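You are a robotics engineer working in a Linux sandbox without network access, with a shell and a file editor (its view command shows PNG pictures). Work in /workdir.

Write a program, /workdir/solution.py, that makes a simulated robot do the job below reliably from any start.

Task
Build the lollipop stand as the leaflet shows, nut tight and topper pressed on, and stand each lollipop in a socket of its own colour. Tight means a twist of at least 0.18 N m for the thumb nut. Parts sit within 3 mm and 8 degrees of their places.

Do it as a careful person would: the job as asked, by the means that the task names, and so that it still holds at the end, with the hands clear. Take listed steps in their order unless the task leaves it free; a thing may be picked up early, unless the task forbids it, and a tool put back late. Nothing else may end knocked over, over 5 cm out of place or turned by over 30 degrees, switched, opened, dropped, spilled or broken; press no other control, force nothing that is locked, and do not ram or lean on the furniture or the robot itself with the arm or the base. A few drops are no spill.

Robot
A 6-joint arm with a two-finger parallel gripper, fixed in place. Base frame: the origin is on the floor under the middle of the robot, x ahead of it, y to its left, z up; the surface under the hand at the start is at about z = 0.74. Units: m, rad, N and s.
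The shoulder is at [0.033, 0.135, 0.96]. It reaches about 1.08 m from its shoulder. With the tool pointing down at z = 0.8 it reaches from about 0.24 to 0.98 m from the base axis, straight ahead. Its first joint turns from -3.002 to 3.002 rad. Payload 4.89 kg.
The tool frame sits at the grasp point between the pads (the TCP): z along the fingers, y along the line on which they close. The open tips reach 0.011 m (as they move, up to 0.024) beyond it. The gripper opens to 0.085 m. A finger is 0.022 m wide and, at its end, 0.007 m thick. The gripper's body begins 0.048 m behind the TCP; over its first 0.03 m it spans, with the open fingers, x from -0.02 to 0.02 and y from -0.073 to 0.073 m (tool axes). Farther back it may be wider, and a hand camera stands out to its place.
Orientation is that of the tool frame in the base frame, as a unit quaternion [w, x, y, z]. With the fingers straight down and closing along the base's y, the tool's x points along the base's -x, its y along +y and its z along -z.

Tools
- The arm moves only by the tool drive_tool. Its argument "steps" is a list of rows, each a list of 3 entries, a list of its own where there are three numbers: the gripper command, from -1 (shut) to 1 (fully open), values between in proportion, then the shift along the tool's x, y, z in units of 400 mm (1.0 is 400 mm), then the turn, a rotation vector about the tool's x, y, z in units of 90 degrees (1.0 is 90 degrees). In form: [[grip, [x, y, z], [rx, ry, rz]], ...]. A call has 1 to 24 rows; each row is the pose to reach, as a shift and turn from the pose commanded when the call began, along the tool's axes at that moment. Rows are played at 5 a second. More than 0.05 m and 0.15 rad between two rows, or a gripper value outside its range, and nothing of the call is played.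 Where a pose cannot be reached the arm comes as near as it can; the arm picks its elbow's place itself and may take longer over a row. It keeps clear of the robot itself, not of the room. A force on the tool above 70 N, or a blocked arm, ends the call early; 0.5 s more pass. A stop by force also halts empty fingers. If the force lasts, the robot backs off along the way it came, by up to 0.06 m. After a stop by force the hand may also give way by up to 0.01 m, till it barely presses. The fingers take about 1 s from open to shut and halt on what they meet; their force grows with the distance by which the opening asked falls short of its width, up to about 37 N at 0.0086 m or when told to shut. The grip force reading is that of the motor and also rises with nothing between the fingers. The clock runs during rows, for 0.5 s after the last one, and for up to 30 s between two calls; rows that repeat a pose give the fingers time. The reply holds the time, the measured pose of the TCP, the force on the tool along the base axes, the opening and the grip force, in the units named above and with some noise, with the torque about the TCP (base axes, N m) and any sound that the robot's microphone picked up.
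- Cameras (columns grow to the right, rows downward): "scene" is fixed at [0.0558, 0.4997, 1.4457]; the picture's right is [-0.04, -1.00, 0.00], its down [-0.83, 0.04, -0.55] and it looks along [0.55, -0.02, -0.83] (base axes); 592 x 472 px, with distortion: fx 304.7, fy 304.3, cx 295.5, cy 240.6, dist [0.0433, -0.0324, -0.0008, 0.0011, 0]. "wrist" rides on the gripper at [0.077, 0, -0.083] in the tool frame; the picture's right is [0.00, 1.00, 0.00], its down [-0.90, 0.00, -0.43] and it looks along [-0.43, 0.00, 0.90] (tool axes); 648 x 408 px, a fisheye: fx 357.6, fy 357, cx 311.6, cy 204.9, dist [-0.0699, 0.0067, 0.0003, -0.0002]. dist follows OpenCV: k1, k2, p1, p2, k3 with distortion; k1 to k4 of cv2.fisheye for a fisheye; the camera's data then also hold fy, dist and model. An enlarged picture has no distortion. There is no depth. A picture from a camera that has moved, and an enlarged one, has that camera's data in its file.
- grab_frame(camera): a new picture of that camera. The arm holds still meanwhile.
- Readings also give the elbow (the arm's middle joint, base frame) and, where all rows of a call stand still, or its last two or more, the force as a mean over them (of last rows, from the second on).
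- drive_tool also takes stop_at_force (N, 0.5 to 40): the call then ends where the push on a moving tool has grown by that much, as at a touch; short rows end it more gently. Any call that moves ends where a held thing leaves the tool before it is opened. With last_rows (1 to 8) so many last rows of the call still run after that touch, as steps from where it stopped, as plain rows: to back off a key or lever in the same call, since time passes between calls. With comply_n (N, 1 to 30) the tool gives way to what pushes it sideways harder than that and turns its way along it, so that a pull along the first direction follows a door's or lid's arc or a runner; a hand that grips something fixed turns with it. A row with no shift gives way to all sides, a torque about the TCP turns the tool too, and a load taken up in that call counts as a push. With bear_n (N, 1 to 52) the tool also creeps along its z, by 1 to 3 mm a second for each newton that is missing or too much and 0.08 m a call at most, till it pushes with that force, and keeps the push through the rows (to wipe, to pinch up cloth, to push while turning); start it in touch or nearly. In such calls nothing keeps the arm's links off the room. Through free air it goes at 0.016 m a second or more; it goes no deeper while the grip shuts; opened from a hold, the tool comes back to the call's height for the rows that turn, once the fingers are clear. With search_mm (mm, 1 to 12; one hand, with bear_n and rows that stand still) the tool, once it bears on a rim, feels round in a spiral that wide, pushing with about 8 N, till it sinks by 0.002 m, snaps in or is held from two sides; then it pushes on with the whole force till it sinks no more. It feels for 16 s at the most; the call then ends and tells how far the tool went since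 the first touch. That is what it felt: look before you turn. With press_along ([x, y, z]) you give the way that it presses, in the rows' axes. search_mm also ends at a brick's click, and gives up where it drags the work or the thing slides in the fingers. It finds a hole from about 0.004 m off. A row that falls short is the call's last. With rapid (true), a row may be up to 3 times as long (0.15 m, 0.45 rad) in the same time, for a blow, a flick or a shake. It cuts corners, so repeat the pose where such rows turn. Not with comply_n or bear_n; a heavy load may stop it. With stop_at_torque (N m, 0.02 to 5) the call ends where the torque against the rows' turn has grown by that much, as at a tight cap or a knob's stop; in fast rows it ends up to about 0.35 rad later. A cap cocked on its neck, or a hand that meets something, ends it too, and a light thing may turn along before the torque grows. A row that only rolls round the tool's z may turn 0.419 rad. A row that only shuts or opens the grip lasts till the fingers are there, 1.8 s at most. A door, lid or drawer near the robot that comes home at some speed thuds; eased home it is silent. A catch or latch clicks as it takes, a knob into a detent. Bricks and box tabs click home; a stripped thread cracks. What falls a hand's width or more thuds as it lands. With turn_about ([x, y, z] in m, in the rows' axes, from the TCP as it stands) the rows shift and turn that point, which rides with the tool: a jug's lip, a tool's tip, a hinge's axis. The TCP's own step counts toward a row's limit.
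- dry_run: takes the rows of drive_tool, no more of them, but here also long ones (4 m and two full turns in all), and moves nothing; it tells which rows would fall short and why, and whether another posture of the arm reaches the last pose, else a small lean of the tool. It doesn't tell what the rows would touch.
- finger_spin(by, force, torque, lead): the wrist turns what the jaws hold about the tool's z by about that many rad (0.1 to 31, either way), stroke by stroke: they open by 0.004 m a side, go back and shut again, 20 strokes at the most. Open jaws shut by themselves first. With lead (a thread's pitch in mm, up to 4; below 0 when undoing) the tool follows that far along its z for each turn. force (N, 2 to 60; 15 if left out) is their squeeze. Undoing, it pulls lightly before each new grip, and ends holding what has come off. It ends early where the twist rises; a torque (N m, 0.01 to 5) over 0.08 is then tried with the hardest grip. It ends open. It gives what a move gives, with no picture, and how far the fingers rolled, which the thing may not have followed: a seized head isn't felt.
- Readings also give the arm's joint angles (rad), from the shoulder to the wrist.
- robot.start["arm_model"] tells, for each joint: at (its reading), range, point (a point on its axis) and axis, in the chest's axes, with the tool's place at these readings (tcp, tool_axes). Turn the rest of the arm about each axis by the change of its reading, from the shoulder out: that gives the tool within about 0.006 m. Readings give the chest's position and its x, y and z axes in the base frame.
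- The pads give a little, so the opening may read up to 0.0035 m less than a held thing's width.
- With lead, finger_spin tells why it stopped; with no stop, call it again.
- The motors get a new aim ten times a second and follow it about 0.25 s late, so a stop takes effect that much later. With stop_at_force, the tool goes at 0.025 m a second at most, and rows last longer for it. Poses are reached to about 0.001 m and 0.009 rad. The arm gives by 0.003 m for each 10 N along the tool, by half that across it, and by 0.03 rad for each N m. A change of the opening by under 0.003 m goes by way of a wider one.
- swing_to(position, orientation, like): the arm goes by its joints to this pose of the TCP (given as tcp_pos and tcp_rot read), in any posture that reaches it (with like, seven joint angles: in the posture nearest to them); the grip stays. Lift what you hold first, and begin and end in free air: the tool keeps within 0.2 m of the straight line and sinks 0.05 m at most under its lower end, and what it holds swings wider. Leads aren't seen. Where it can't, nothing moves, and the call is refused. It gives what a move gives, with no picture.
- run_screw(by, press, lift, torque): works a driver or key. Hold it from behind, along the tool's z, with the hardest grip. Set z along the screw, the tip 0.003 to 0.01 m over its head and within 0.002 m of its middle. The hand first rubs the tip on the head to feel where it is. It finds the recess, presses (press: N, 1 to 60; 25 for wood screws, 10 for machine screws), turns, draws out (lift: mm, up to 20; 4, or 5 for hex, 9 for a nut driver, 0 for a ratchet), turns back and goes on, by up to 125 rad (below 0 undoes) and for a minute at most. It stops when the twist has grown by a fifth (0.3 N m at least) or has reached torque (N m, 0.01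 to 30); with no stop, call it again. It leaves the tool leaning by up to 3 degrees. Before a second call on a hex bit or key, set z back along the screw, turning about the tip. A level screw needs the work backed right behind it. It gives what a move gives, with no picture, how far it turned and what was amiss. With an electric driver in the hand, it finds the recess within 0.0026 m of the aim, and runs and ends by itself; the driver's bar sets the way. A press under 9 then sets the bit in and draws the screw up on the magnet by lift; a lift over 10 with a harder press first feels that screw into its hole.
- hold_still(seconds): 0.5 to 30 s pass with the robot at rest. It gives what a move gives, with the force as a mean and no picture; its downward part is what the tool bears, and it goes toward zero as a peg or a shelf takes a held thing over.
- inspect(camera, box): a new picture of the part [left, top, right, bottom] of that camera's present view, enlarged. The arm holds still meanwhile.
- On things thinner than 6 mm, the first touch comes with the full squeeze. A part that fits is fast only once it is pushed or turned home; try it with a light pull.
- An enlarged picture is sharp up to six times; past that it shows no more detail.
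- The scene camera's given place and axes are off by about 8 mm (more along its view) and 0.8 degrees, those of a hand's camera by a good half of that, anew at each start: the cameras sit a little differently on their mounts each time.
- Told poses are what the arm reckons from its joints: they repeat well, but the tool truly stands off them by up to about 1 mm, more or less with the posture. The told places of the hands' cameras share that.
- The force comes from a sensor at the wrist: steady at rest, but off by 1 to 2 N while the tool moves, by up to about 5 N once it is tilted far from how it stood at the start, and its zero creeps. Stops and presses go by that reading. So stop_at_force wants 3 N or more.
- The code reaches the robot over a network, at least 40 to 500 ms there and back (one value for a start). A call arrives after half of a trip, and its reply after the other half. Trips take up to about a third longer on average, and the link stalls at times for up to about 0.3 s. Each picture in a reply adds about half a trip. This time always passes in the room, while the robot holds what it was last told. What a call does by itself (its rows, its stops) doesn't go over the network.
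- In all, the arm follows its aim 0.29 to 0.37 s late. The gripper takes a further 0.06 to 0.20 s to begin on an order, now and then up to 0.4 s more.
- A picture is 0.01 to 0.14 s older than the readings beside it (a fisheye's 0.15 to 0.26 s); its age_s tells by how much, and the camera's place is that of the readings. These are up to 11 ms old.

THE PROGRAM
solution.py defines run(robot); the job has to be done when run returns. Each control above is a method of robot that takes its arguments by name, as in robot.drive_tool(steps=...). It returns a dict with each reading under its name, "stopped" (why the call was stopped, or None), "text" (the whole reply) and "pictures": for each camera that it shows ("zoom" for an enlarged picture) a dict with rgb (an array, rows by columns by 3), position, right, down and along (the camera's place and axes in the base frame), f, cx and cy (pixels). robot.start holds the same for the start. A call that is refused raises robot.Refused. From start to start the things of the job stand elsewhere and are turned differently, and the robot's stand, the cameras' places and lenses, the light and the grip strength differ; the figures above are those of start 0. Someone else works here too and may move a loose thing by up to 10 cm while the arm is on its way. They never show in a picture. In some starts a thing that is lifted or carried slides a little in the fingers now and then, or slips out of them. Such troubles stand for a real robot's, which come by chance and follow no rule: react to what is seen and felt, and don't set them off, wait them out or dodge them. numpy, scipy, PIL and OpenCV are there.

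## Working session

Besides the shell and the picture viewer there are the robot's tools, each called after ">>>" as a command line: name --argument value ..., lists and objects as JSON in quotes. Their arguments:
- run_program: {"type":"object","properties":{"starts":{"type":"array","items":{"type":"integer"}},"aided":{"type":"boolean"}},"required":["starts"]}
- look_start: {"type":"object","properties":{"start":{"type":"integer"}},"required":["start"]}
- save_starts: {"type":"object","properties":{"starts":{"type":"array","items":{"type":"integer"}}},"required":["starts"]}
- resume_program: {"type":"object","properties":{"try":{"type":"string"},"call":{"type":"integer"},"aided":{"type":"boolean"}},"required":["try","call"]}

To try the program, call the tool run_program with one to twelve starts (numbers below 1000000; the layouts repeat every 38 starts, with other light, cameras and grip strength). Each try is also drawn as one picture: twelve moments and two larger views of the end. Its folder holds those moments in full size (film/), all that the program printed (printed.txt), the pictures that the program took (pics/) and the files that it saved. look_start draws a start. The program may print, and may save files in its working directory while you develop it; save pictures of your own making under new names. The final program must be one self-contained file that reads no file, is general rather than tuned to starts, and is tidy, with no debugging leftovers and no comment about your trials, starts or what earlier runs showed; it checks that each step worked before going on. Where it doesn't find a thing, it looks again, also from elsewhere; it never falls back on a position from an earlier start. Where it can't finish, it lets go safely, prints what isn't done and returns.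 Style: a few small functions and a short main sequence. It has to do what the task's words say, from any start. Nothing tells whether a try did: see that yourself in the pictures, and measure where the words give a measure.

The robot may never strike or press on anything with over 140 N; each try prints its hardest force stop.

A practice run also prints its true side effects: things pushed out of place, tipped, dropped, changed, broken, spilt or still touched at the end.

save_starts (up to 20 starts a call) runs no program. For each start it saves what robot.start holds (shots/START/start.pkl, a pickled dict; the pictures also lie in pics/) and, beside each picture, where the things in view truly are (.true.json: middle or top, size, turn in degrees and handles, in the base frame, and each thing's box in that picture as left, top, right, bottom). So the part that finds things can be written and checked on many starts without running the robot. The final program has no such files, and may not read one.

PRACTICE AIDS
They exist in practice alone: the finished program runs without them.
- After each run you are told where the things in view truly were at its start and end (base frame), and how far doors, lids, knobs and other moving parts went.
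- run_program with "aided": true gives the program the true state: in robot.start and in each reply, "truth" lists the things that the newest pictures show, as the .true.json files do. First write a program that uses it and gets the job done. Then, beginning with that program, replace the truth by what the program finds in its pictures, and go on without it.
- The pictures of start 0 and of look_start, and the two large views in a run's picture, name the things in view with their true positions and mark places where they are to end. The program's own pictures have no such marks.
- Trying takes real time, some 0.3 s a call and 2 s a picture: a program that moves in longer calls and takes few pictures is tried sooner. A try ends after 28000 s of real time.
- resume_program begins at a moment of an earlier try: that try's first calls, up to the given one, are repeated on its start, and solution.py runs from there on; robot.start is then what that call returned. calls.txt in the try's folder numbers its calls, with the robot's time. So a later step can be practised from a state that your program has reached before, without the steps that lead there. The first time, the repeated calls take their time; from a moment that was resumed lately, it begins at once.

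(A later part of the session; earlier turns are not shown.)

```bash
cd /workdir; wc -l dev/src/*.py; cat dev/src/00_head.py dev/src/10_models.py
```

```text
  121 dev/src/00_head.py
  200 dev/src/10_models.py
  193 dev/src/20_vision.py
  249 dev/src/30_detect.py
  233 dev/src/40_plan.py
  118 dev/src/50_arm.py
  186 dev/src/55_scene.py
  380 dev/src/60_job.py
 1680 total
"""Build the lollipop stand as the leaflet shows and stand the lollipops in their sockets.

Parts are found with the wrist camera: colours give a first guess and a model of each part is
then fitted to the edges in the pictures. Poses are 4 x 4 matrices in the base frame; a part's
own z runs along its axis, from the end that goes down in the finished stand.
"""
from collections import namedtuple
from copy import copy
from dataclasses import dataclass, replace
from functools import lru_cache, reduce
from itertools import product

import cv2
import numpy as np
from numpy.linalg import inv
from scipy.ndimage import maximum_filter1d
from scipy.optimize import least_squares
from scipy.spatial.transform import Rotation

cv2.setNumThreads(1)


class Trouble(Exception):
    """A step did not work."""
    tries = 1  # how many tries it uses up


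class DeadEnd(Trouble):
    """A step did not work, and trying again is not likely to help."""
    tries = 4


# ---------------------------------------------------------------- geometry

UP = np.array([0.0, 0.0, 1.0])
TABLE = 0.74


def unit(v):
    v = np.asarray(v, float)
    return v / np.maximum(np.linalg.norm(v, axis=-1, keepdims=True), 1e-12)


def heading(angle):
    angle = np.asarray(angle, float)
    return np.stack([np.cos(angle), np.sin(angle), 0 * angle], -1)


def bearing(v):
    return np.arctan2(v[..., 1], v[..., 0])


def angle_between(a, b):
    return np.arccos(np.clip((unit(a) * unit(b)).sum(-1), -1, 1))


def turn(rotvec):
    return Rotation.from_rotvec(rotvec).as_matrix()


def rotvec_of(matrix):
    return Rotation.from_matrix(matrix).as_rotvec()


def swing(a, b):
    """The least rotation that takes direction a to direction b."""
    return turn(unit(np.cross(a, b)) * angle_between(a, b)[..., None])


def frame(place, axes=np.eye(3)):
    place, axes = np.asarray(place, float), np.asarray(axes, float)
    pose = np.zeros(np.broadcast_shapes(place.shape[:-1], axes.shape[:-2]) + (4, 4))
    pose[..., :3, :3], pose[..., :3, 3], pose[..., 3, 3] = axes, place, 1
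    return pose


def place_of(pose):
    return pose[..., :3, 3]


def axis_of(pose):
    return pose[..., :3, 2]


def shifted(pose, by):
    return frame(place_of(pose) + by, pose[..., :3, :3])


def apply(pose, points):
    return np.asarray(points) @ np.swapaxes(pose[..., :3, :3], -1, -2) + pose[..., None, :3, 3]


def along(pose, height):
    """The point at this height on a pose's own z axis."""
    return place_of(pose) + height * axis_of(pose)


def spun(pose, angles):
    """The pose turned about its own axis by each of these angles."""
    return pose @ frame(np.zeros(3), turn(np.multiply.outer(angles, UP)))


def tilt_of(pose):
    return angle_between(axis_of(pose), UP)


def twist(six):
    return frame(six[:3], turn(six[3:]))


def close_to(a, b, distance=0.02):
    """Whether poses are within this distance and 0.3 rad of each other."""
    alike = (a[..., :3, :3] * b[..., :3, :3]).sum((-1, -2)) > 1 + 2 * np.cos(0.3)
    return alike & (np.linalg.norm(place_of(a) - place_of(b), axis=-1) < distance)


def apart(a, b):
    """The level distance between points."""
    return np.linalg.norm((np.asarray(a) - b)[..., :2], axis=-1)



# ---------------------------------------------------------------- the parts

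Piece = namedtuple("Piece", "colour points")  # convex; one without a colour only hides and obstructs


def lathe(colour, *rings, at=(0, 0), sides=40):
    """A round piece from pairs of radius and height. Pieces are given in mm."""
    circle = heading(np.arange(sides) * 2 * np.pi / sides)
    return Piece(colour, np.concatenate([r * circle + [at[0], at[1], h] for r, h in rings]) / 1000)


def ball(colour, radius, height):
    return lathe(colour, *[(radius * np.sin(a), height - radius * np.cos(a)) for a in np.linspace(0.1, 3.04, 17)])


def block(colour, xs, ys, zs):
    return Piece(colour, np.array(list(product(xs, ys, zs))) / 1000)


@dataclass(eq=False)
class Kind:
    name: str
    shape: list
    colour: str = None  # it is first spotted as a round patch of this colour ...
    radius: float = 0  # ... and this radius, ...
    middle: float = 0  # ... at this height on its axis
    width: float = 0  # between the pads, ...
    grip: float = 0  # ... at this height on its axis
    rests: list = ()  # the tilt of its axis and the height of its middle, for each way in which it may lie
    keyed: bool = False  # its turn about its axis matters, up to half a turn
    sockets: tuple = ()  # colour and mouth of each
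    count: int = 1

    @property
    def length(self):
        return max(piece.points[:, 2].max() for piece in self.shape)

    @property
    def is_lollipop(self):
        return self.colour in LOLLIPOPS

    @property
    def has_ball(self):
        return self.is_lollipop or self is TOPPER

    @property
    def reversible(self):
        return self in (SHORT_SLEEVE, LONG_SLEEVE, COLLAR)


@dataclass(eq=False)
class Thing:
    kind: Kind
    pose: np.ndarray
    score: float = 1.0

    @property
    def middle(self):
        return along(self.pose, self.kind.middle)

    @property
    def reversed(self):
        return Thing(self.kind, self.pose @ frame(self.kind.length * UP, turn([np.pi, 0, 0])))

    @property
    def pieces(self):
        return [Piece(piece.colour, apply(self.pose, piece.points)) for piece in self.kind.shape]


def solids_of(things):
    return [piece.points for thing in things for piece in thing.pieces]


def tier(name, radius, ring, first, colours):
    spots = ring * heading(np.radians(first) + np.arange(2 * len(colours)) * np.pi / len(colours))
    shape = [lathe("white", (radius, 0), (radius, 5), sides=96), lathe(None, (16, 5), (16, 30)),
             block("hole", (-7.5, 7.5), (-4.5, 4.5), (30,))]
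    shape += [lathe(colour, (7.2, 5), (7.2, 25), at=spot) for colour, spot in zip(2 * colours, spots)]
    return Kind(name, shape, "white", radius / 1000, 0.005, 0.032, 0.021, [(0, 0.005)], keyed=True,
                sockets=tuple(zip(2 * colours, spots / 1000 + 0.025 * UP)))


def sleeve(name, length, grip):
    shape = [lathe("pink", (13.5, 0), (13.5, length)), lathe("hole", (8.5, length))]
    return Kind(name, shape, "pink", 0.0135, length / 2000, 0.027, grip,
                [(0, length / 2000), (np.pi / 2, 0.0135)])


def lollipop(colour):
    shape = [ball(colour, 12.85, 81), lathe(colour, (13.2, 78.7), (13.2, 83.3)), lathe(colour, (4.7, 58), (2.6, 64)),
             lathe(colour, (2.6, 64), (2.6, 69)), lathe("grey", (1.3, 0), (2, 0.7), (2, 58))]
    return Kind(colour + " lollipop", shape, colour, 0.013, 0.081, 0.027, 0.081, [(1.434, 0.0132)], count=2)


def rack():
    spots = 62 * np.array([(x, y, 0) for y in (-1, 0, 1) for x in (-1.5, -0.5, 0.5, 1.5) if y < 1 or abs(x) < 1])
    shape = [block("wood", (-109, 109), (-79.5, 79.5), (0, 8)), block(None, (-14, 14), (-104, 104), (0, 6))]
    shape += [lathe("white", (6.3, 8), (6.3, 29.5), at=spot) for spot in spots]
    return Kind("rack", shape, sockets=tuple(("white", spot / 1000 + 0.0295 * UP) for spot in spots))


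STICK = 0.004
DISC = lathe("pink", (70, 2), (70, 8.5), (69.55, 9.55), (68.5, 10), sides=96)
POST_END = [block("metal", (-7, 7), (-4, 4), (158.5,)), lathe("metal", (3, 160), (3, 193), (2, 194))]
FOOT = Kind("foot", [DISC, block(None, (-7, 7), (-4, 4), (10, 160)), POST_END[1]], "pink", 0.07, 0.01, keyed=True)
SHORT_SLEEVE = sleeve("short sleeve", 22, 0.013)
LONG_SLEEVE = sleeve("long sleeve", 60, 0.036)
LARGE_TIER = tier("large tier", 88, 76, 0, ["red", "yellow", "green"])
SMALL_TIER = tier("small tier", 55, 44, 45, ["purple", "orange"])
COLLAR = Kind("collar", [lathe("metal", (14, 8)), lathe(None, (13, 0), (13, 6)), lathe("hole", (3.5, 8))],
              "grey", 0.014, 0.004, 0.028, 0.006, [(0, 0.004), (np.pi / 2, 0.014)])
NUT = Kind("thumb nut", [lathe("dark", (14.75, 4.5), (14.75, 14)), lathe(None, (7, 0), (7, 4.5)),
                         lathe("hole", (3.27, 14)), lathe("hole", (3.27, 0))],
           "black", 0.015, 0.009, 0.0295, 0.009, [(0, 0.009), (np.pi / 2, 0.015), (np.pi, 0.005)])
TOPPER = Kind("topper", [ball("pink", 24, 52), lathe("white", (25.2, 48.5), (25.2, 55.5)),
                         lathe("pink", (8, 0), (8, 30)), lathe("hole", (3.2, 0))],
              "pink", 0.024, 0.052, 0.048, 0.052, [(0, 0.052), (1.24, 0.024), (np.pi, 0.0195)])
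LOLLIPOPS = {colour: lollipop(colour) for colour in ("green", "yellow", "red", "orange", "purple")}
BY_THE_STICK = {kind: [replace(kind, width=STICK, grip=grip) for grip in (0.044, 0.025)] for kind in LOLLIPOPS.values()}
RACK = rack()
TRAY = Kind("tray", [block("wood", (-137, 137), (-25.5, 25.5), (0, 8)), block(None, (-160, 160), (-14, 14), (0, 6)),
                     block(None, (-118, 118), (-9, 9), (0, 15))])
LEAFLET = Kind("leaflet", [Piece("white", np.array([
    (x, 0.097 + side * 0.097 * (1 - rise), 0.266 * rise) for x in (-0.218, 0.218) for side in (-1, 1)
    for rise in (step / 6, (step + 1) / 6)])) for step in range(6)])
WALL = Kind("wall", [block(None, (-2000, 2000), (190, 2000), (0, 1500))])

# The leaflet's order, with the height above the table at which each part comes to rest on the post.
STACK = {SHORT_SLEEVE: 0.018, LARGE_TIER: 0.04, LONG_SLEEVE: 0.07, SMALL_TIER: 0.13, COLLAR: 0.16, NUT: 0.174,
         TOPPER: 0.185}
LOOSE = list(STACK) + list(LOLLIPOPS.values())
POST_TOP, STUD_TOP, NUT_TIGHT, SOCKET_DEPTH = 0.16, 0.194, 0.1675, 0.02


# ---------------------------------------------------------------- the arm and the hand

SHOULDER = np.array([0.06, 0.0, 0.96])
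UPPER_ARM, FOREARM, WRIST_SIDE, WRIST_LINK, HAND = 0.425, 0.392, 0.134, 0.100, 0.2418
FULL_GAP, PAD_HALF = 0.085, 0.011
EYE = np.array([0.077, 0, -0.083])  # the camera in the tool's frame

Posture = namedtuple("Posture", "reach room roll links")


def wrist_axes(place, z):
    """The wrist's centre from the shoulder, the arm's outward direction, and that of the last link."""
    wrist = place - HAND * z - SHOULDER
    pan = bearing(wrist) - np.arcsin(WRIST_SIDE / np.maximum(apart(wrist, 0), WRIST_SIDE))
    return wrist, heading(pan), unit(np.cross(z, heading(pan + np.pi / 2)))


def posture(tool):
    """For a tool pose: how far the arm stretches, how much nearer the tool could come before the elbow
    folds up or meets the robot's body, the last joint's angle, and points along the links."""
    wrist, out, link = wrist_axes(place_of(tool), axis_of(tool))
    bend, side = wrist - WRIST_LINK * link, np.cross(UP, out)
    end = bend - WRIST_SIDE * side
    reach = np.linalg.norm(end, axis=-1, keepdims=True)
    share = np.clip((reach ** 2 + UPPER_ARM ** 2 - FOREARM ** 2) / (2 * reach * UPPER_ARM), -1, 1)
    elbow = UPPER_ARM * (share * unit(end) + np.sqrt(1 - share ** 2) * np.cross(unit(end), side))
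    links = [wrist + 0.05 * axis_of(tool), wrist, bend, *np.linspace(end, elbow, 6), elbow + WRIST_SIDE * side]
    roll = np.arctan2((tool[..., :3, 1] * link).sum(-1), -(tool[..., :3, 0] * link).sum(-1))
    lean = np.arctan2((elbow * out).sum(-1), elbow[..., 2])
    least_lean = np.interp(bearing(out), [0.2, 0.55, 1.2, 2], [-0.7, -0.25, -0.23, 0])
    room = np.min([UPPER_ARM * (lean - least_lean), reach[..., 0] - 0.17, (end * out).sum(-1) - 0.06], 0)
    return Posture(reach[..., 0], room, roll, np.stack(links, -2) + SHOULDER)


def tool_pose(place, z, roll):
    """The tool pose with this direction of the fingers and this angle of the last joint."""
    link = wrist_axes(place, z)[2]
    x = -np.cos(roll)[..., None] * link - np.sin(roll)[..., None] * np.cross(z, link)
    return frame(place, np.stack([x, np.cross(z, x), np.broadcast_to(z, x.shape)], -1))


def tip_reach(gap):
    """How far the fingertips stand out beyond the TCP."""
    return np.sqrt(0.0574 ** 2 - (gap / 2 - 0.0057) ** 2) - 0.033


def loft(*ends):
    """The corners of a solid between two rectangles, each as (x from, x to, y from, y to, z) in mm."""
    return np.array([[[(x, y, end[4]) for y in end[2:4]] for x in end[:2]] for end in ends]) / 1000


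def finger_solids(gap):
    y, z = 500 * gap, 1000 * tip_reach(gap)
    cuts = [(-11, 11, y, y + 7.5, z), (-11, 11, y, y + 13, z - 9), (-11, 11, y, y + 14, z - 30),
            (-11, 11, y, y + 20, z - 38)]
    finger = [loft(a, b) for a, b in zip(cuts, cuts[1:])]
    finger.append(loft((-19.5, 19.5, y + 1, y + 30, z - 39), (-19.5, 19.5, 6, 74, -70)))
    return finger + [solid * [1, -1, 1] for solid in finger]


BODY_SOLIDS = [loft((-20, 20, -70, 70, -62), (-20, 20, -70, 70, -95)),
               loft((-32, 32, -38, 38, -68), (-42, 42, -42, 42, -150)),
               loft((-57, -35, -24, 24, -88), (-57, -35, -24, 24, -135))]
CAMERA_SOLIDS = [loft((63, 103, -17, 17, -76), (63, 103, -17, 17, -118)),
                 loft((35, 70, -9, 9, -88), (35, 70, -9, 9, -112))]
```

```bash
cd /workdir; cat dev/src/20_vision.py dev/src/30_detect.py
```

```text
# ---------------------------------------------------------------- pictures and model fitting

TABLE_RGB = np.array([75.0, 98.0, 122.0], np.float32)
HUES = {  # hue and its tolerance (degrees), least saturation
    "table": (-123, 30, 0.055), "wood": (58, 9, 0.11), "pink": (3, 12, 0.11), "red": (25, 10, 0.22),
    "orange": (43, 8, 0.2), "yellow": (79, 12, 0.15), "green": (155, 35, 0.1), "purple": (-58, 24, 0.1)}


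def white_balance(pictures):
    """Gains that give the table's blue its usual colour."""
    rgb = np.float32([cv2.blur(picture["rgb"], (3, 3))[::4, ::4] for picture in pictures]).reshape(-1, 3)
    blueness = (rgb[:, 2] - rgb[:, 0]) / (rgb.sum(1) + 1)
    return TABLE_RGB / np.median(rgb[(blueness > min(0.06, np.percentile(blueness, 90))) & (rgb.sum(1) > 100)], 0)


class View:
    """A picture with its camera's pose, corrected by `fix`; `blind` marks what is hidden."""

    def __init__(self, picture, balance, fix=np.eye(4)):
        self.rgb = picture["rgb"].astype(np.float32) * balance
        axes = np.column_stack([picture[name] for name in ("right", "down", "along")])
        self.camera, self.f = frame(picture["position"], turn(rotvec_of(axes))) @ fix, picture["f"]
        self.middle = np.array([picture["cx"], picture["cy"]])
        self.blind = np.zeros(self.rgb.shape[:2], np.uint8)
        smooth = cv2.GaussianBlur(self.rgb, (0, 0), 0.8)
        light = smooth.mean(2)
        r, g, b = np.moveaxis(smooth / (3 * light[..., None] + 6), 2, 0)
        saturation, hue = cv2.cartToPolar(r - g, (r + g) / 2 - b, angleInDegrees=True)
        masks = {name: (abs((hue - mean + 180) % 360 - 180) < spread) & (saturation > least)
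                 for name, (mean, spread, least) in HUES.items()}
        table = masks["table"]
        self.level = np.median(light[table]) if table.mean() > 0.03 else 0.5 * np.percentile(light, 90)
        plain = (saturation < 0.1) & ~table
        masks["white"] = plain & (light > 0.9 * self.level)
        masks["grey"] = plain & (light > 0.55 * self.level)
        masks["dark"] = light < 0.62 * self.level
        masks["black"] = plain & masks["dark"]
        masks["metal"] = ~table & ~masks["pink"]
        self.masks = {name: mask.astype(np.float32) for name, mask in masks.items()}

    def behind(self, solids):
        """The same view with what these convex solids cover left out."""
        view = copy(self)
        view.blind = self.blind.copy()
        for points in solids:
            pixels = self.project(points.reshape(-1, 3)).clip(-9000, 9000)
            cv2.fillConvexPoly(view.blind, cv2.convexHull(pixels.round().astype(np.int32)), 1)
        return view

    def moved(self, fix):
        view = copy(self)
        view.camera = self.camera @ fix
        return view

    def depth(self, points):
        return (points - place_of(self.camera)) @ axis_of(self.camera)

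    def project(self, points):
        local = (points - place_of(self.camera)) @ self.camera[:3, :3]
        return self.f * local[..., :2] / np.maximum(local[..., 2:], 0.01) + self.middle

    def lift(self, pixels, height):
        """The points at this height that the pixels show."""
        flat = (np.asarray(pixels) - self.middle) / self.f
        rays = np.concatenate([flat, np.ones_like(flat[..., :1])], -1) @ self.camera[:3, :3].T
        eye = place_of(self.camera)
        return eye + rays * (height - eye[2]) / np.minimum(rays[..., 2:], -0.05)

    def scale(self, point):
        """Pixels for a metre at this point."""
        return self.f / max(self.depth(point), 0.01)

    def shows(self, points):
        return sample(1 - self.blind, self.project(points)) > 0.99


def sample(image, pixels):
    """The image's values at these pixels; zero outside it."""
    flat = np.asarray(pixels, np.float32).reshape(-1, 2)
    grid = np.pad(flat, ((0, -len(flat) % 256 or 256), (0, 0))).reshape(-1, 256, 2)
    values = cv2.remap(np.asarray(image, np.float32), grid, None, cv2.INTER_LINEAR)
    return values.reshape(-1, *image.shape[2:])[:len(flat)].reshape(np.shape(pixels)[:-1] + image.shape[2:])


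def silhouette(view, pose, piece):
    """The corners of a convex piece's outline: in the piece's frame, and in the picture."""
    pixels = view.project(apply(pose, piece.points))
    corners = cv2.convexHull(pixels.astype(np.float32), returnPoints=False).ravel()
    return piece.points[corners], pixels[corners]


def sides(polygon):
    """Outward normals and lengths of a convex polygon's sides."""
    steps = np.roll(polygon, -1, 0) - polygon
    return unit(steps[:, ::-1] * [1, -1]), np.linalg.norm(steps, axis=1)


def outline(view, pose, shape):
    """For each coloured piece: visible points of its outline, with their normals in the picture."""
    hulls = [silhouette(view, pose, piece) for piece in shape]
    covers = []
    for corners, polygon in hulls:
        nearness = 1 / np.maximum(view.depth(apply(pose, corners)), 0.01)
        plane = np.linalg.lstsq(np.c_[polygon, np.ones(len(polygon))], nearness, rcond=None)[0]
        normals = sides(polygon)[0]
        covers.append((normals, (normals * polygon).sum(1), plane, polygon.min(0) - 2, polygon.max(0) + 2))
    for piece, (corners, polygon), own in zip(shape, hulls, covers):
        if piece.colour is None or len(polygon) < 3:
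            continue
        normals, lengths = sides(polygon)
        ends = np.cumsum(lengths)
        count = int(np.clip(ends[-1] / 4, 12, 120))
        marks = (np.arange(count) + 0.5) * ends[-1] / count
        side = np.searchsorted(ends, marks)
        share = ((ends[side] - marks) / lengths[side])[:, None]
        points = share * corners[side] + (1 - share) * corners[(side + 1) % len(corners)]
        world = apply(pose, points)
        pixels, depth = view.project(world), view.depth(world)
        seen = sample(1 - view.blind, pixels + 3 * normals[side]) * sample(1 - view.blind, pixels) > 0.99
        for other, (walls, limits, plane, low, high) in zip(shape, covers):
            if other is not piece and (low < own[4]).all() and (high > own[3]).all():
                inside = (pixels @ walls.T - limits).max(1) < 1.5
                behind = (pixels @ plane[:2] + plane[2]) * (depth - 0.0005) > 1
                seen &= ~(inside & (behind | (other.colour == piece.colour)))
        if seen.any():
            yield piece.colour, points[seen], pixels[seen], normals[side][seen]


def find_edges(view, colour, pixels, normals, reach):
    """How far along each normal the colour ends, and whether a clear edge lies there."""
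    offsets = np.arange(-reach - 4, reach + 4.1, 0.5)
    lines = pixels[:, None] + offsets[:, None] * normals[:, None]
    rgb = sample(view.rgb, lines)
    change = np.zeros(lines.shape[:2])
    change[:, 2:-2] = np.linalg.norm(rgb[:, 4:] - rgb[:, :-4], axis=2) / view.level
    if colour == "hole":
        light = np.log(rgb.mean(2) + 8)
        gate = np.clip(3 * (np.roll(light, -4, 1) - np.roll(light, 4, 1)), 0, 1)
    else:
        too_dark = (rgb.mean(2) < 0.35 * view.level) & (colour in LOLLIPOPS)
        share = cv2.blur(np.maximum(sample(view.masks[colour], lines), too_dark), (5, 1))
        gate = np.roll(share, 5, 1) * (1 - 0.6 * np.roll(share, -5, 1))
    score = np.sqrt(change) * (gate + 0.03) * (1 - 0.4 * (offsets / (reach + 4)) ** 2)
    rows = np.arange(len(pixels))[:, None]
    best = score[:, 8:-8].argmax(1)[:, None] + 8
    near = best + np.arange(-3, 4)
    around = near[rows, change[rows, near].argmax(1)[:, None]] + np.arange(-3, 4)
    weights = np.maximum(change[rows, around] - 0.6 * change[rows, around].max(1, keepdims=True), 0) + 1e-9
    clear = (gate[rows, best] > 0.3) & (change[rows, best] > 0.1)
    return (weights * offsets[around]).sum(1) / weights.sum(1), clear[:, 0]


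Edges = namedtuple("Edges", "view points normals marks clear")


def match_edges(view, pose, shape, reach):
    """Pair the model's outline with the picture's edges, up to `reach` metres from it."""
    pixels_off = int(np.clip(reach * view.scale(place_of(pose)), 2, 45))
    parts = [(np.zeros((0, 3)), np.zeros((0, 2)), np.zeros(0), np.zeros(0, bool))]
    for colour, points, pixels, normals in outline(view, pose, shape):
        offsets, clear = find_edges(view, colour, pixels, normals, pixels_off)
        parts.append((points, normals, (pixels * normals).sum(1) + offsets, clear))
    return Edges(view, *map(np.concatenate, zip(*parts)))


def misses(edges, pose):
    return (edges.view.project(apply(pose, edges.points)) * edges.normals).sum(1) - edges.marks


def fit(shape, pose, views, play, reach, pivot=None):
    """Fit a shape to the pictures. `play` is the expected error of the pose: three shifts and three turns
    along its own axes or those of a pivot. Returns the pose with the share of outline that matched."""
    start = pose if pivot is None else pivot
    back, state, play = inv(start) @ pose, np.zeros(6), np.asarray(play, float)
    for stage in np.geomspace(reach, 0.001, 4):
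        matches = [match_edges(view, pose, shape, stage) for view in views]
        clear = np.concatenate([edges.clear for edges in matches])
        soft = np.concatenate([np.full(len(edges.clear), max(0.6, 0.3 * stage * edges.view.scale(place_of(pose))))
                               for edges in matches])

        def errors(six):
            moved = start @ twist(six * play) @ back
            return np.concatenate([misses(edges, moved) for edges in matches])

        for _ in range(5):
            error = errors(state)
            slope = np.stack([(errors(state + 1e-3 * step) - error) / 1e-3 for step in np.eye(6)], 1)
            weight = 0.3 * clear / (1 + (error / soft) ** 2) ** (1 if stage == reach else 2)
            state -= np.linalg.solve(slope.T @ (slope * weight[:, None]) + np.eye(6), slope.T @ (weight * error) + state)
        pose = start @ twist(state * play) @ back
    return pose, float((clear & (abs(errors(state)) < 2 * soft)).sum() / max(len(clear), 25))



# ---------------------------------------------------------------- finding things in pictures

FLAT = (0.01, 0.01, 0.0003, 0.001, 0.001, 0.2)
RESTING = (0.006, 0.006, 0.001, 0.01, 0.01, 0.15)
LEANING = (0.006, 0.006, 0.005, 0.25, 0.25, 0.15)
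LYING = (0.003, 0.006, 0.006, 0.15, 0.06, 1e-6)


def ground_grid(views, height, step):
    """Points at this height, all over what the views show."""
    rims = []
    for view in views:
        corners = view.lift(np.array(list(product(*[(0, size) for size in view.blind.shape[::-1]]))), height)
        rims.append(np.clip(corners, place_of(view.camera) - 240 * step, place_of(view.camera) + 240 * step))
    low, high = np.min(rims, (0, 1)), np.max(rims, (0, 1))
    x, y = np.meshgrid(np.arange(low[0], high[0] + step, step), np.arange(low[1], high[1] + step, step))
    return np.stack([x, y, np.full_like(x, height)], -1)


def colour_at(view, colour, points):
    return sample(view.masks[colour] * (1 - view.blind), view.project(points))


def round_patches(view, kind, height):
    """The most likely middles of round patches of a kind's colour and size."""
    grid = ground_grid([view], height, kind.radius / 5)
    rings = np.hypot(*np.mgrid[-8:9, -8:9])
    inner, outer = rings < 4.6, (rings > 5.9) & (rings < 8.1)
    kernel = inner / inner.sum() - 0.8 * outer / outer.sum()
    score = cv2.GaussianBlur(cv2.filter2D(colour_at(view, kind.colour, grid), -1, kernel), (3, 3), 0.6)
    peaks = (score > 0.3) & (score == cv2.dilate(score, np.ones((9, 9))))
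    return grid[peaks][np.argsort(-score[peaks])[:kind.count + 4]]


def colour_match(view, poses, shape):
    """For each pose: the share of points inside the pieces that show the piece's colour."""
    shares = []
    weights = np.clip(1.4 * (np.arange(24) * 0.618 % 1) - 0.2, 0, 1)[:, None]
    for piece in shape:
        if piece.colour in view.masks:
            picked = (np.arange(24) * 0.382 % 1 * len(piece.points)).astype(int)
            inside = weights * piece.points[picked] + (1 - weights) * piece.points[::-1][picked]
            inside = 0.92 * inside + 0.08 * piece.points.mean(0)
            shares.append(colour_at(view, piece.colour, apply(poses, inside)).mean(-1))
    return np.mean(shares, 0)


def on_its_side(tilt):
    return np.sin(tilt) > 0.8


def resting_poses(kind, spot, tilt):
    """Poses of a part whose middle is at or near this spot; a lying part's x points down."""
    yaws = np.radians(np.arange(0, 360, 4) if on_its_side(tilt) else np.arange(0, 180, 5) if kind.keyed else [0])
    axes = turn(yaws[:, None] * UP) @ turn([0, tilt, 0])
    steps = np.arange(-6, 7) * (0.004 if kind is LONG_SLEEVE else 0)
    offsets = np.unique(list(product(steps, steps, [0])), axis=0)
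    offsets = offsets[np.argsort(apart(offsets, 0))]
    return (frame(spot + offsets[:, None], axes) @ frame(-kind.middle * UP)).reshape(-1, 4, 4)


def refit(thing, views, reach):
    """The thing as these views show it, starting from where it was thought to be."""
    kind, tilt = thing.kind, tilt_of(thing.pose)
    if on_its_side(tilt):
        plays = [LYING]
    elif kind.keyed:
        plays = [RESTING]
    else:
        plays = [LEANING] if np.sin(tilt) > 0.1 or kind is TOPPER else [RESTING, LEANING]
    best = Thing(kind, thing.pose, -1)
    for play in plays:
        if best.score < 0.85:
            pose, score = fit(kind.shape, thing.pose, views, play, reach, frame(thing.middle, thing.pose[:3, :3]))
            if score > best.score + 0.1:
                best = Thing(kind, pose, score)
    sunk = TABLE + min(kind.rests, key=lambda rest: abs(rest[0] - tilt))[1] - best.middle[2]
    ray = place_of(views[0].camera) - best.middle
    return Thing(kind, shifted(best.pose, max(sunk, 0) * ray / ray[2]), best.score)


def sightings(view, kind):
    """Each place where the view seems to show this kind of part."""
    for tilt, height in kind.rests:
        for spot in round_patches(view, kind, TABLE + height):
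            poses = resting_poses(kind, spot, tilt)
            match = colour_match(view, poses, kind.shape)
            if match.max() > 0.5 and view.shows(spot):
                thing = refit(Thing(kind, poses[match.argmax()]), [view], 0.005 + kind.radius / 10)
                if thing.score > 0.5:
                    yield thing


def overlap(a, b):
    """Whether two things would fill the same space."""
    cores = [thing.middle + np.linspace(-1, 1, 5)[:, None] * axis_of(thing.pose)
             * max(0, thing.kind.length - thing.kind.middle - thing.kind.radius) for thing in (a, b)]
    return np.linalg.norm(cores[0][:, None] - cores[1], axis=2).min() < max(a.kind.radius, b.kind.radius) + 0.006


def likeliest(things, counts):
    """The best of these sightings: one to a place, and no more of a kind than its count."""
    kept = []
    for thing in sorted(things, key=lambda thing: -thing.score):
        if not any(overlap(thing, other) for other in kept) \
                and sum(other.kind is thing.kind for other in kept) < counts[thing.kind]:
            kept.append(thing)
    return kept


def find_rectangle(views, colour, size, yaws, grid, allowed=1):
    """The pose of the rectangle on this grid that is best filled with a colour and ringed by the table."""
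    step = grid[0, 1, 0] - grid[0, 0, 0]
    inside, table = (np.max([colour_at(view, name, grid) for view in views], 0) for name in (colour, "table"))
    half = int(np.hypot(*size) / 2 / step) + 5
    cells = step * np.stack(np.meshgrid(*2 * [np.arange(-half, half + 1)], [0]), -1)[:, :, 0]
    found = []
    for yaw in yaws:
        beyond = (abs(cells @ turn(yaw * UP))[..., :2] - np.divide(size, 2)).max(-1)
        inner, outer = beyond < 0, (beyond > 0) & (beyond < 3 * step)
        score = allowed * (cv2.filter2D(inside, -1, inner / inner.sum()) + cv2.filter2D(table, -1, outer / outer.sum()))
        found.append((score.max(), yaw, grid.reshape(-1, 3)[score.argmax()]))
    score, yaw, spot = max(found, key=lambda entry: entry[0])
    if score < 1:
        raise Trouble("the rack, the tray or the leaflet is not in sight")
    return frame(spot * [1, 1, 0] + TABLE * UP, turn(yaw * UP))


def best_fit(shape, poses, views, play, reach):
    return max((fit(shape, pose, views, play, reach) for pose in poses), key=lambda entry: entry[1])


def find_fixtures(views):
    """The rack, the tray, the leaflet that stands behind the rack, and the wall behind that."""
    grid, yaws = ground_grid(views, TABLE + 0.008, 0.006), np.radians(np.arange(0, 180, 3))
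    board = find_rectangle(views, "wood", (0.218, 0.159), yaws, grid)
    rack = Thing(RACK, *best_fit(RACK.shape, spun(board, [0, np.pi]), views, FLAT, 0.008))
    views = [view.behind(solids_of([rack])) for view in views]
    board = find_rectangle(views, "wood", (0.274, 0.051), yaws, grid)
    tray = Thing(TRAY, *fit(TRAY.shape, board, views, FLAT, 0.008))
    front = rack.pose if place_of(rack.pose) @ rack.pose[:3, 1] > 0 else spun(rack.pose, np.pi)
    behind_rack = (abs(apply(inv(front), grid)[..., :2] - [0, 0.25]) < [0.4, 0.2]).all(-1)
    yaws = bearing(front[:3, 0]) + np.radians(np.arange(-20, 21, 2))
    edge = find_rectangle(views, "white", (0.436, 0.04), yaws, grid, behind_rack) @ frame([0, -0.02, 0])
    leaflet = Thing(LEAFLET, *fit(LEAFLET.shape, edge, views, FLAT, 0.03))
    return [rack, tray, leaflet, Thing(WALL, frame(place_of(leaflet.pose), front[:3, :3]))]


def bare_places(views):
    """Points with nothing but table around them, well away from its edges."""
    grid = ground_grid(views, TABLE, 0.01)
    table = np.max([colour_at(view, "table", grid) for view in views], 0)
    inland = cv2.erode(cv2.dilate(table, np.ones((19, 19))), np.ones((39, 39)), borderValue=0)
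    return grid[::3, ::3][(cv2.erode(table, np.ones((7, 7))) * inland)[::3, ::3] > 0.5]


def find_foot(view):
    """The pose of the foot's disc, or None."""
    fits = [fit([DISC], frame(spot - FOOT.middle * UP), [view], (0.02, 0.02, 0.005, 1e-6, 1e-6, 1e-6), 0.015)
            for spot in round_patches(view, FOOT, TABLE + FOOT.middle)]
    return next((pose for pose, score in fits if score > 0.5), None)


def find_fingertips(views, guess):
    """The pixel of the shut fingers' edge: their outline is the one thing that is never table."""
    solid = np.uint8(np.mean([view.masks["table"] for view in views], 0) < 0.1)
    labels = cv2.connectedComponents(cv2.morphologyEx(solid, cv2.MORPH_OPEN, np.ones((9, 9))))[1]
    fingers = labels == labels[int(guess[1]) + 60, int(guess[0])]
    top = np.argmax(fingers.sum(1) > 20)
    tips = np.array([np.flatnonzero(fingers[top + 10]).mean(), top])
    if np.linalg.norm(tips - guess) > 60:
        raise Trouble("the fingertips are not in sight")
    return tips


def calibrate(views, tips, tips_pixel):
    """The error of the camera's given pose, and the foot's pose, from views of the foot. `tips` holds
    the place of the fingertips for each view."""
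    discs = [find_foot(view) for view in views]
    if any(disc is None for disc in discs):
        raise Trouble("the foot is not in sight")
    matches = [match_edges(view, disc, [DISC], 0.002) for view, disc in zip(views, discs)]
    play = np.array([0.005] * 3 + [0.01] * 3 + [0.02, 0.02, 0.001])
    middle = np.mean([place_of(disc) for disc in discs], 0) * [1, 1, 0] + TABLE * UP

    def errors(state):
        fix, foot = twist((state * play)[:6]), frame(middle + (state * play)[6:])
        rims = [misses(edges._replace(view=edges.view.moved(fix)), foot)[edges.clear] for edges in matches]
        seen = np.mean([view.moved(fix).project(point) for view, point in zip(views, tips)], 0)
        return np.concatenate([*rims, np.tile(seen - tips_pixel, 30), state])

    state = least_squares(errors, np.zeros(9), loss="soft_l1", f_scale=0.7).x
    if np.percentile(abs(errors(state)), 85) > 1.2:
        raise Trouble("the pictures of the foot disagree")
    return twist((state * play)[:6]), frame(middle + (state * play)[6:])


def find_post(disc, views):
    """The foot, turned as its flat post is."""
    yaws = np.radians(np.arange(0, 180, 15))
    return Thing(FOOT, *best_fit(POST_END, spun(disc, yaws), views, (0.0005, 0.0005, 0.0005, 1e-6, 1e-6, 0.2), 0.003))


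def stick_end(view, pose, expected):
    """The pixel at which a lollipop's stick ends: its grey and both of its edges run up to there.
    Where it hardly stands out from what is behind it, the end nearest to the expected one wins."""
    spine = along(pose, np.arange(0.05, -0.035, -0.0004)[:, None])
    pixels, scale = view.project(spine), view.f / view.depth(spine)
    across = unit(pixels[-1] - pixels[0])[::-1] * [1, -1] * scale[:, None]
    lines = pixels + np.multiply.outer([0, 0.0013, -0.0013, 0.0027, -0.0027, 0.0041, -0.0041], across)
    core, inner, outer, beyond = np.split(cv2.blur(sample(view.rgb, lines), (3, 1)), [1, 3, 5])

    def contrast(step):
        return np.minimum(np.linalg.norm(step, axis=-1) / (0.25 * view.level), 1)

    tint = core[0] / (core[0].sum(1, keepdims=True) + 6)
    foreign = np.linalg.norm(tint - np.median(tint[:40], 0), axis=1) > 0.05
    edged = np.minimum(contrast(outer - inner), contrast(2 * outer - inner - beyond)).mean(0)
    ended = contrast(np.roll(core[0], 2, 0) - np.roll(core[0], -2, 0))
    strayed = np.minimum(np.linalg.norm(pixels - view.project(expected), axis=1) / scale / 0.004, 1)
    return pixels[(np.cumsum(np.where(foreign, -2, edged - 0.45)) + 3 * ended - 4 * strayed).argmax()]


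def fit_held(thing, tool, view):
    """A held part as the view shows it; it may have slid, or turned between the pads."""
    kind, ball = thing.kind, thing.kind.has_ball

    def pivot(pose):
        x = unit(np.cross(tool[:3, 1], axis_of(pose)))
        return frame(along(pose, kind.grip), np.column_stack([x, np.cross(axis_of(pose), x), axis_of(pose)]))

    def swung(pose, angles):
        return pivot(pose) @ frame(np.zeros(3), turn(np.outer(angles, [0, 1, 0]))) @ inv(pivot(pose)) @ pose

    snug = (0.002, 0.0007, 0.002, 0.06 if ball else 0.01, 0.1 if ball else 0.02, 0.05 if kind.keyed else 1e-6)
    loose = (0.006, 0.001, 0.006, 0.2 if ball else 0.02, 0.2, 0.1 if kind.keyed else 1e-6)
    best, score = fit(kind.shape, thing.pose, [view], snug, 0.006, pivot(thing.pose))
    for guess in swung(thing.pose, [0, 0.2, -0.2, 0.45, -0.45, 0.8, -0.8]):
        if score < 0.72:
            other = fit(kind.shape, guess, [view], loose, 0.012, pivot(guess))
            best, score = other if other[1] > score + 0.15 else (best, score)
    if kind.is_lollipop and axis_of(best) @ axis_of(tool) < -0.4:
        guesses = swung(best, np.linspace(-0.6, 0.6, 241))
        end = stick_end(view, best, place_of(thing.pose))
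        off = np.linalg.norm(view.project(place_of(guesses)) - end, axis=1) / view.scale(place_of(best))
        guess = guesses[np.hypot(off / 0.0005, angle_between(axis_of(guesses), axis_of(thing.pose)) / 0.1).argmin()]
        best, score = fit(kind.shape, guess, [view], snug, 0.0015, pivot(guess))
    return Thing(kind, best, score)
```

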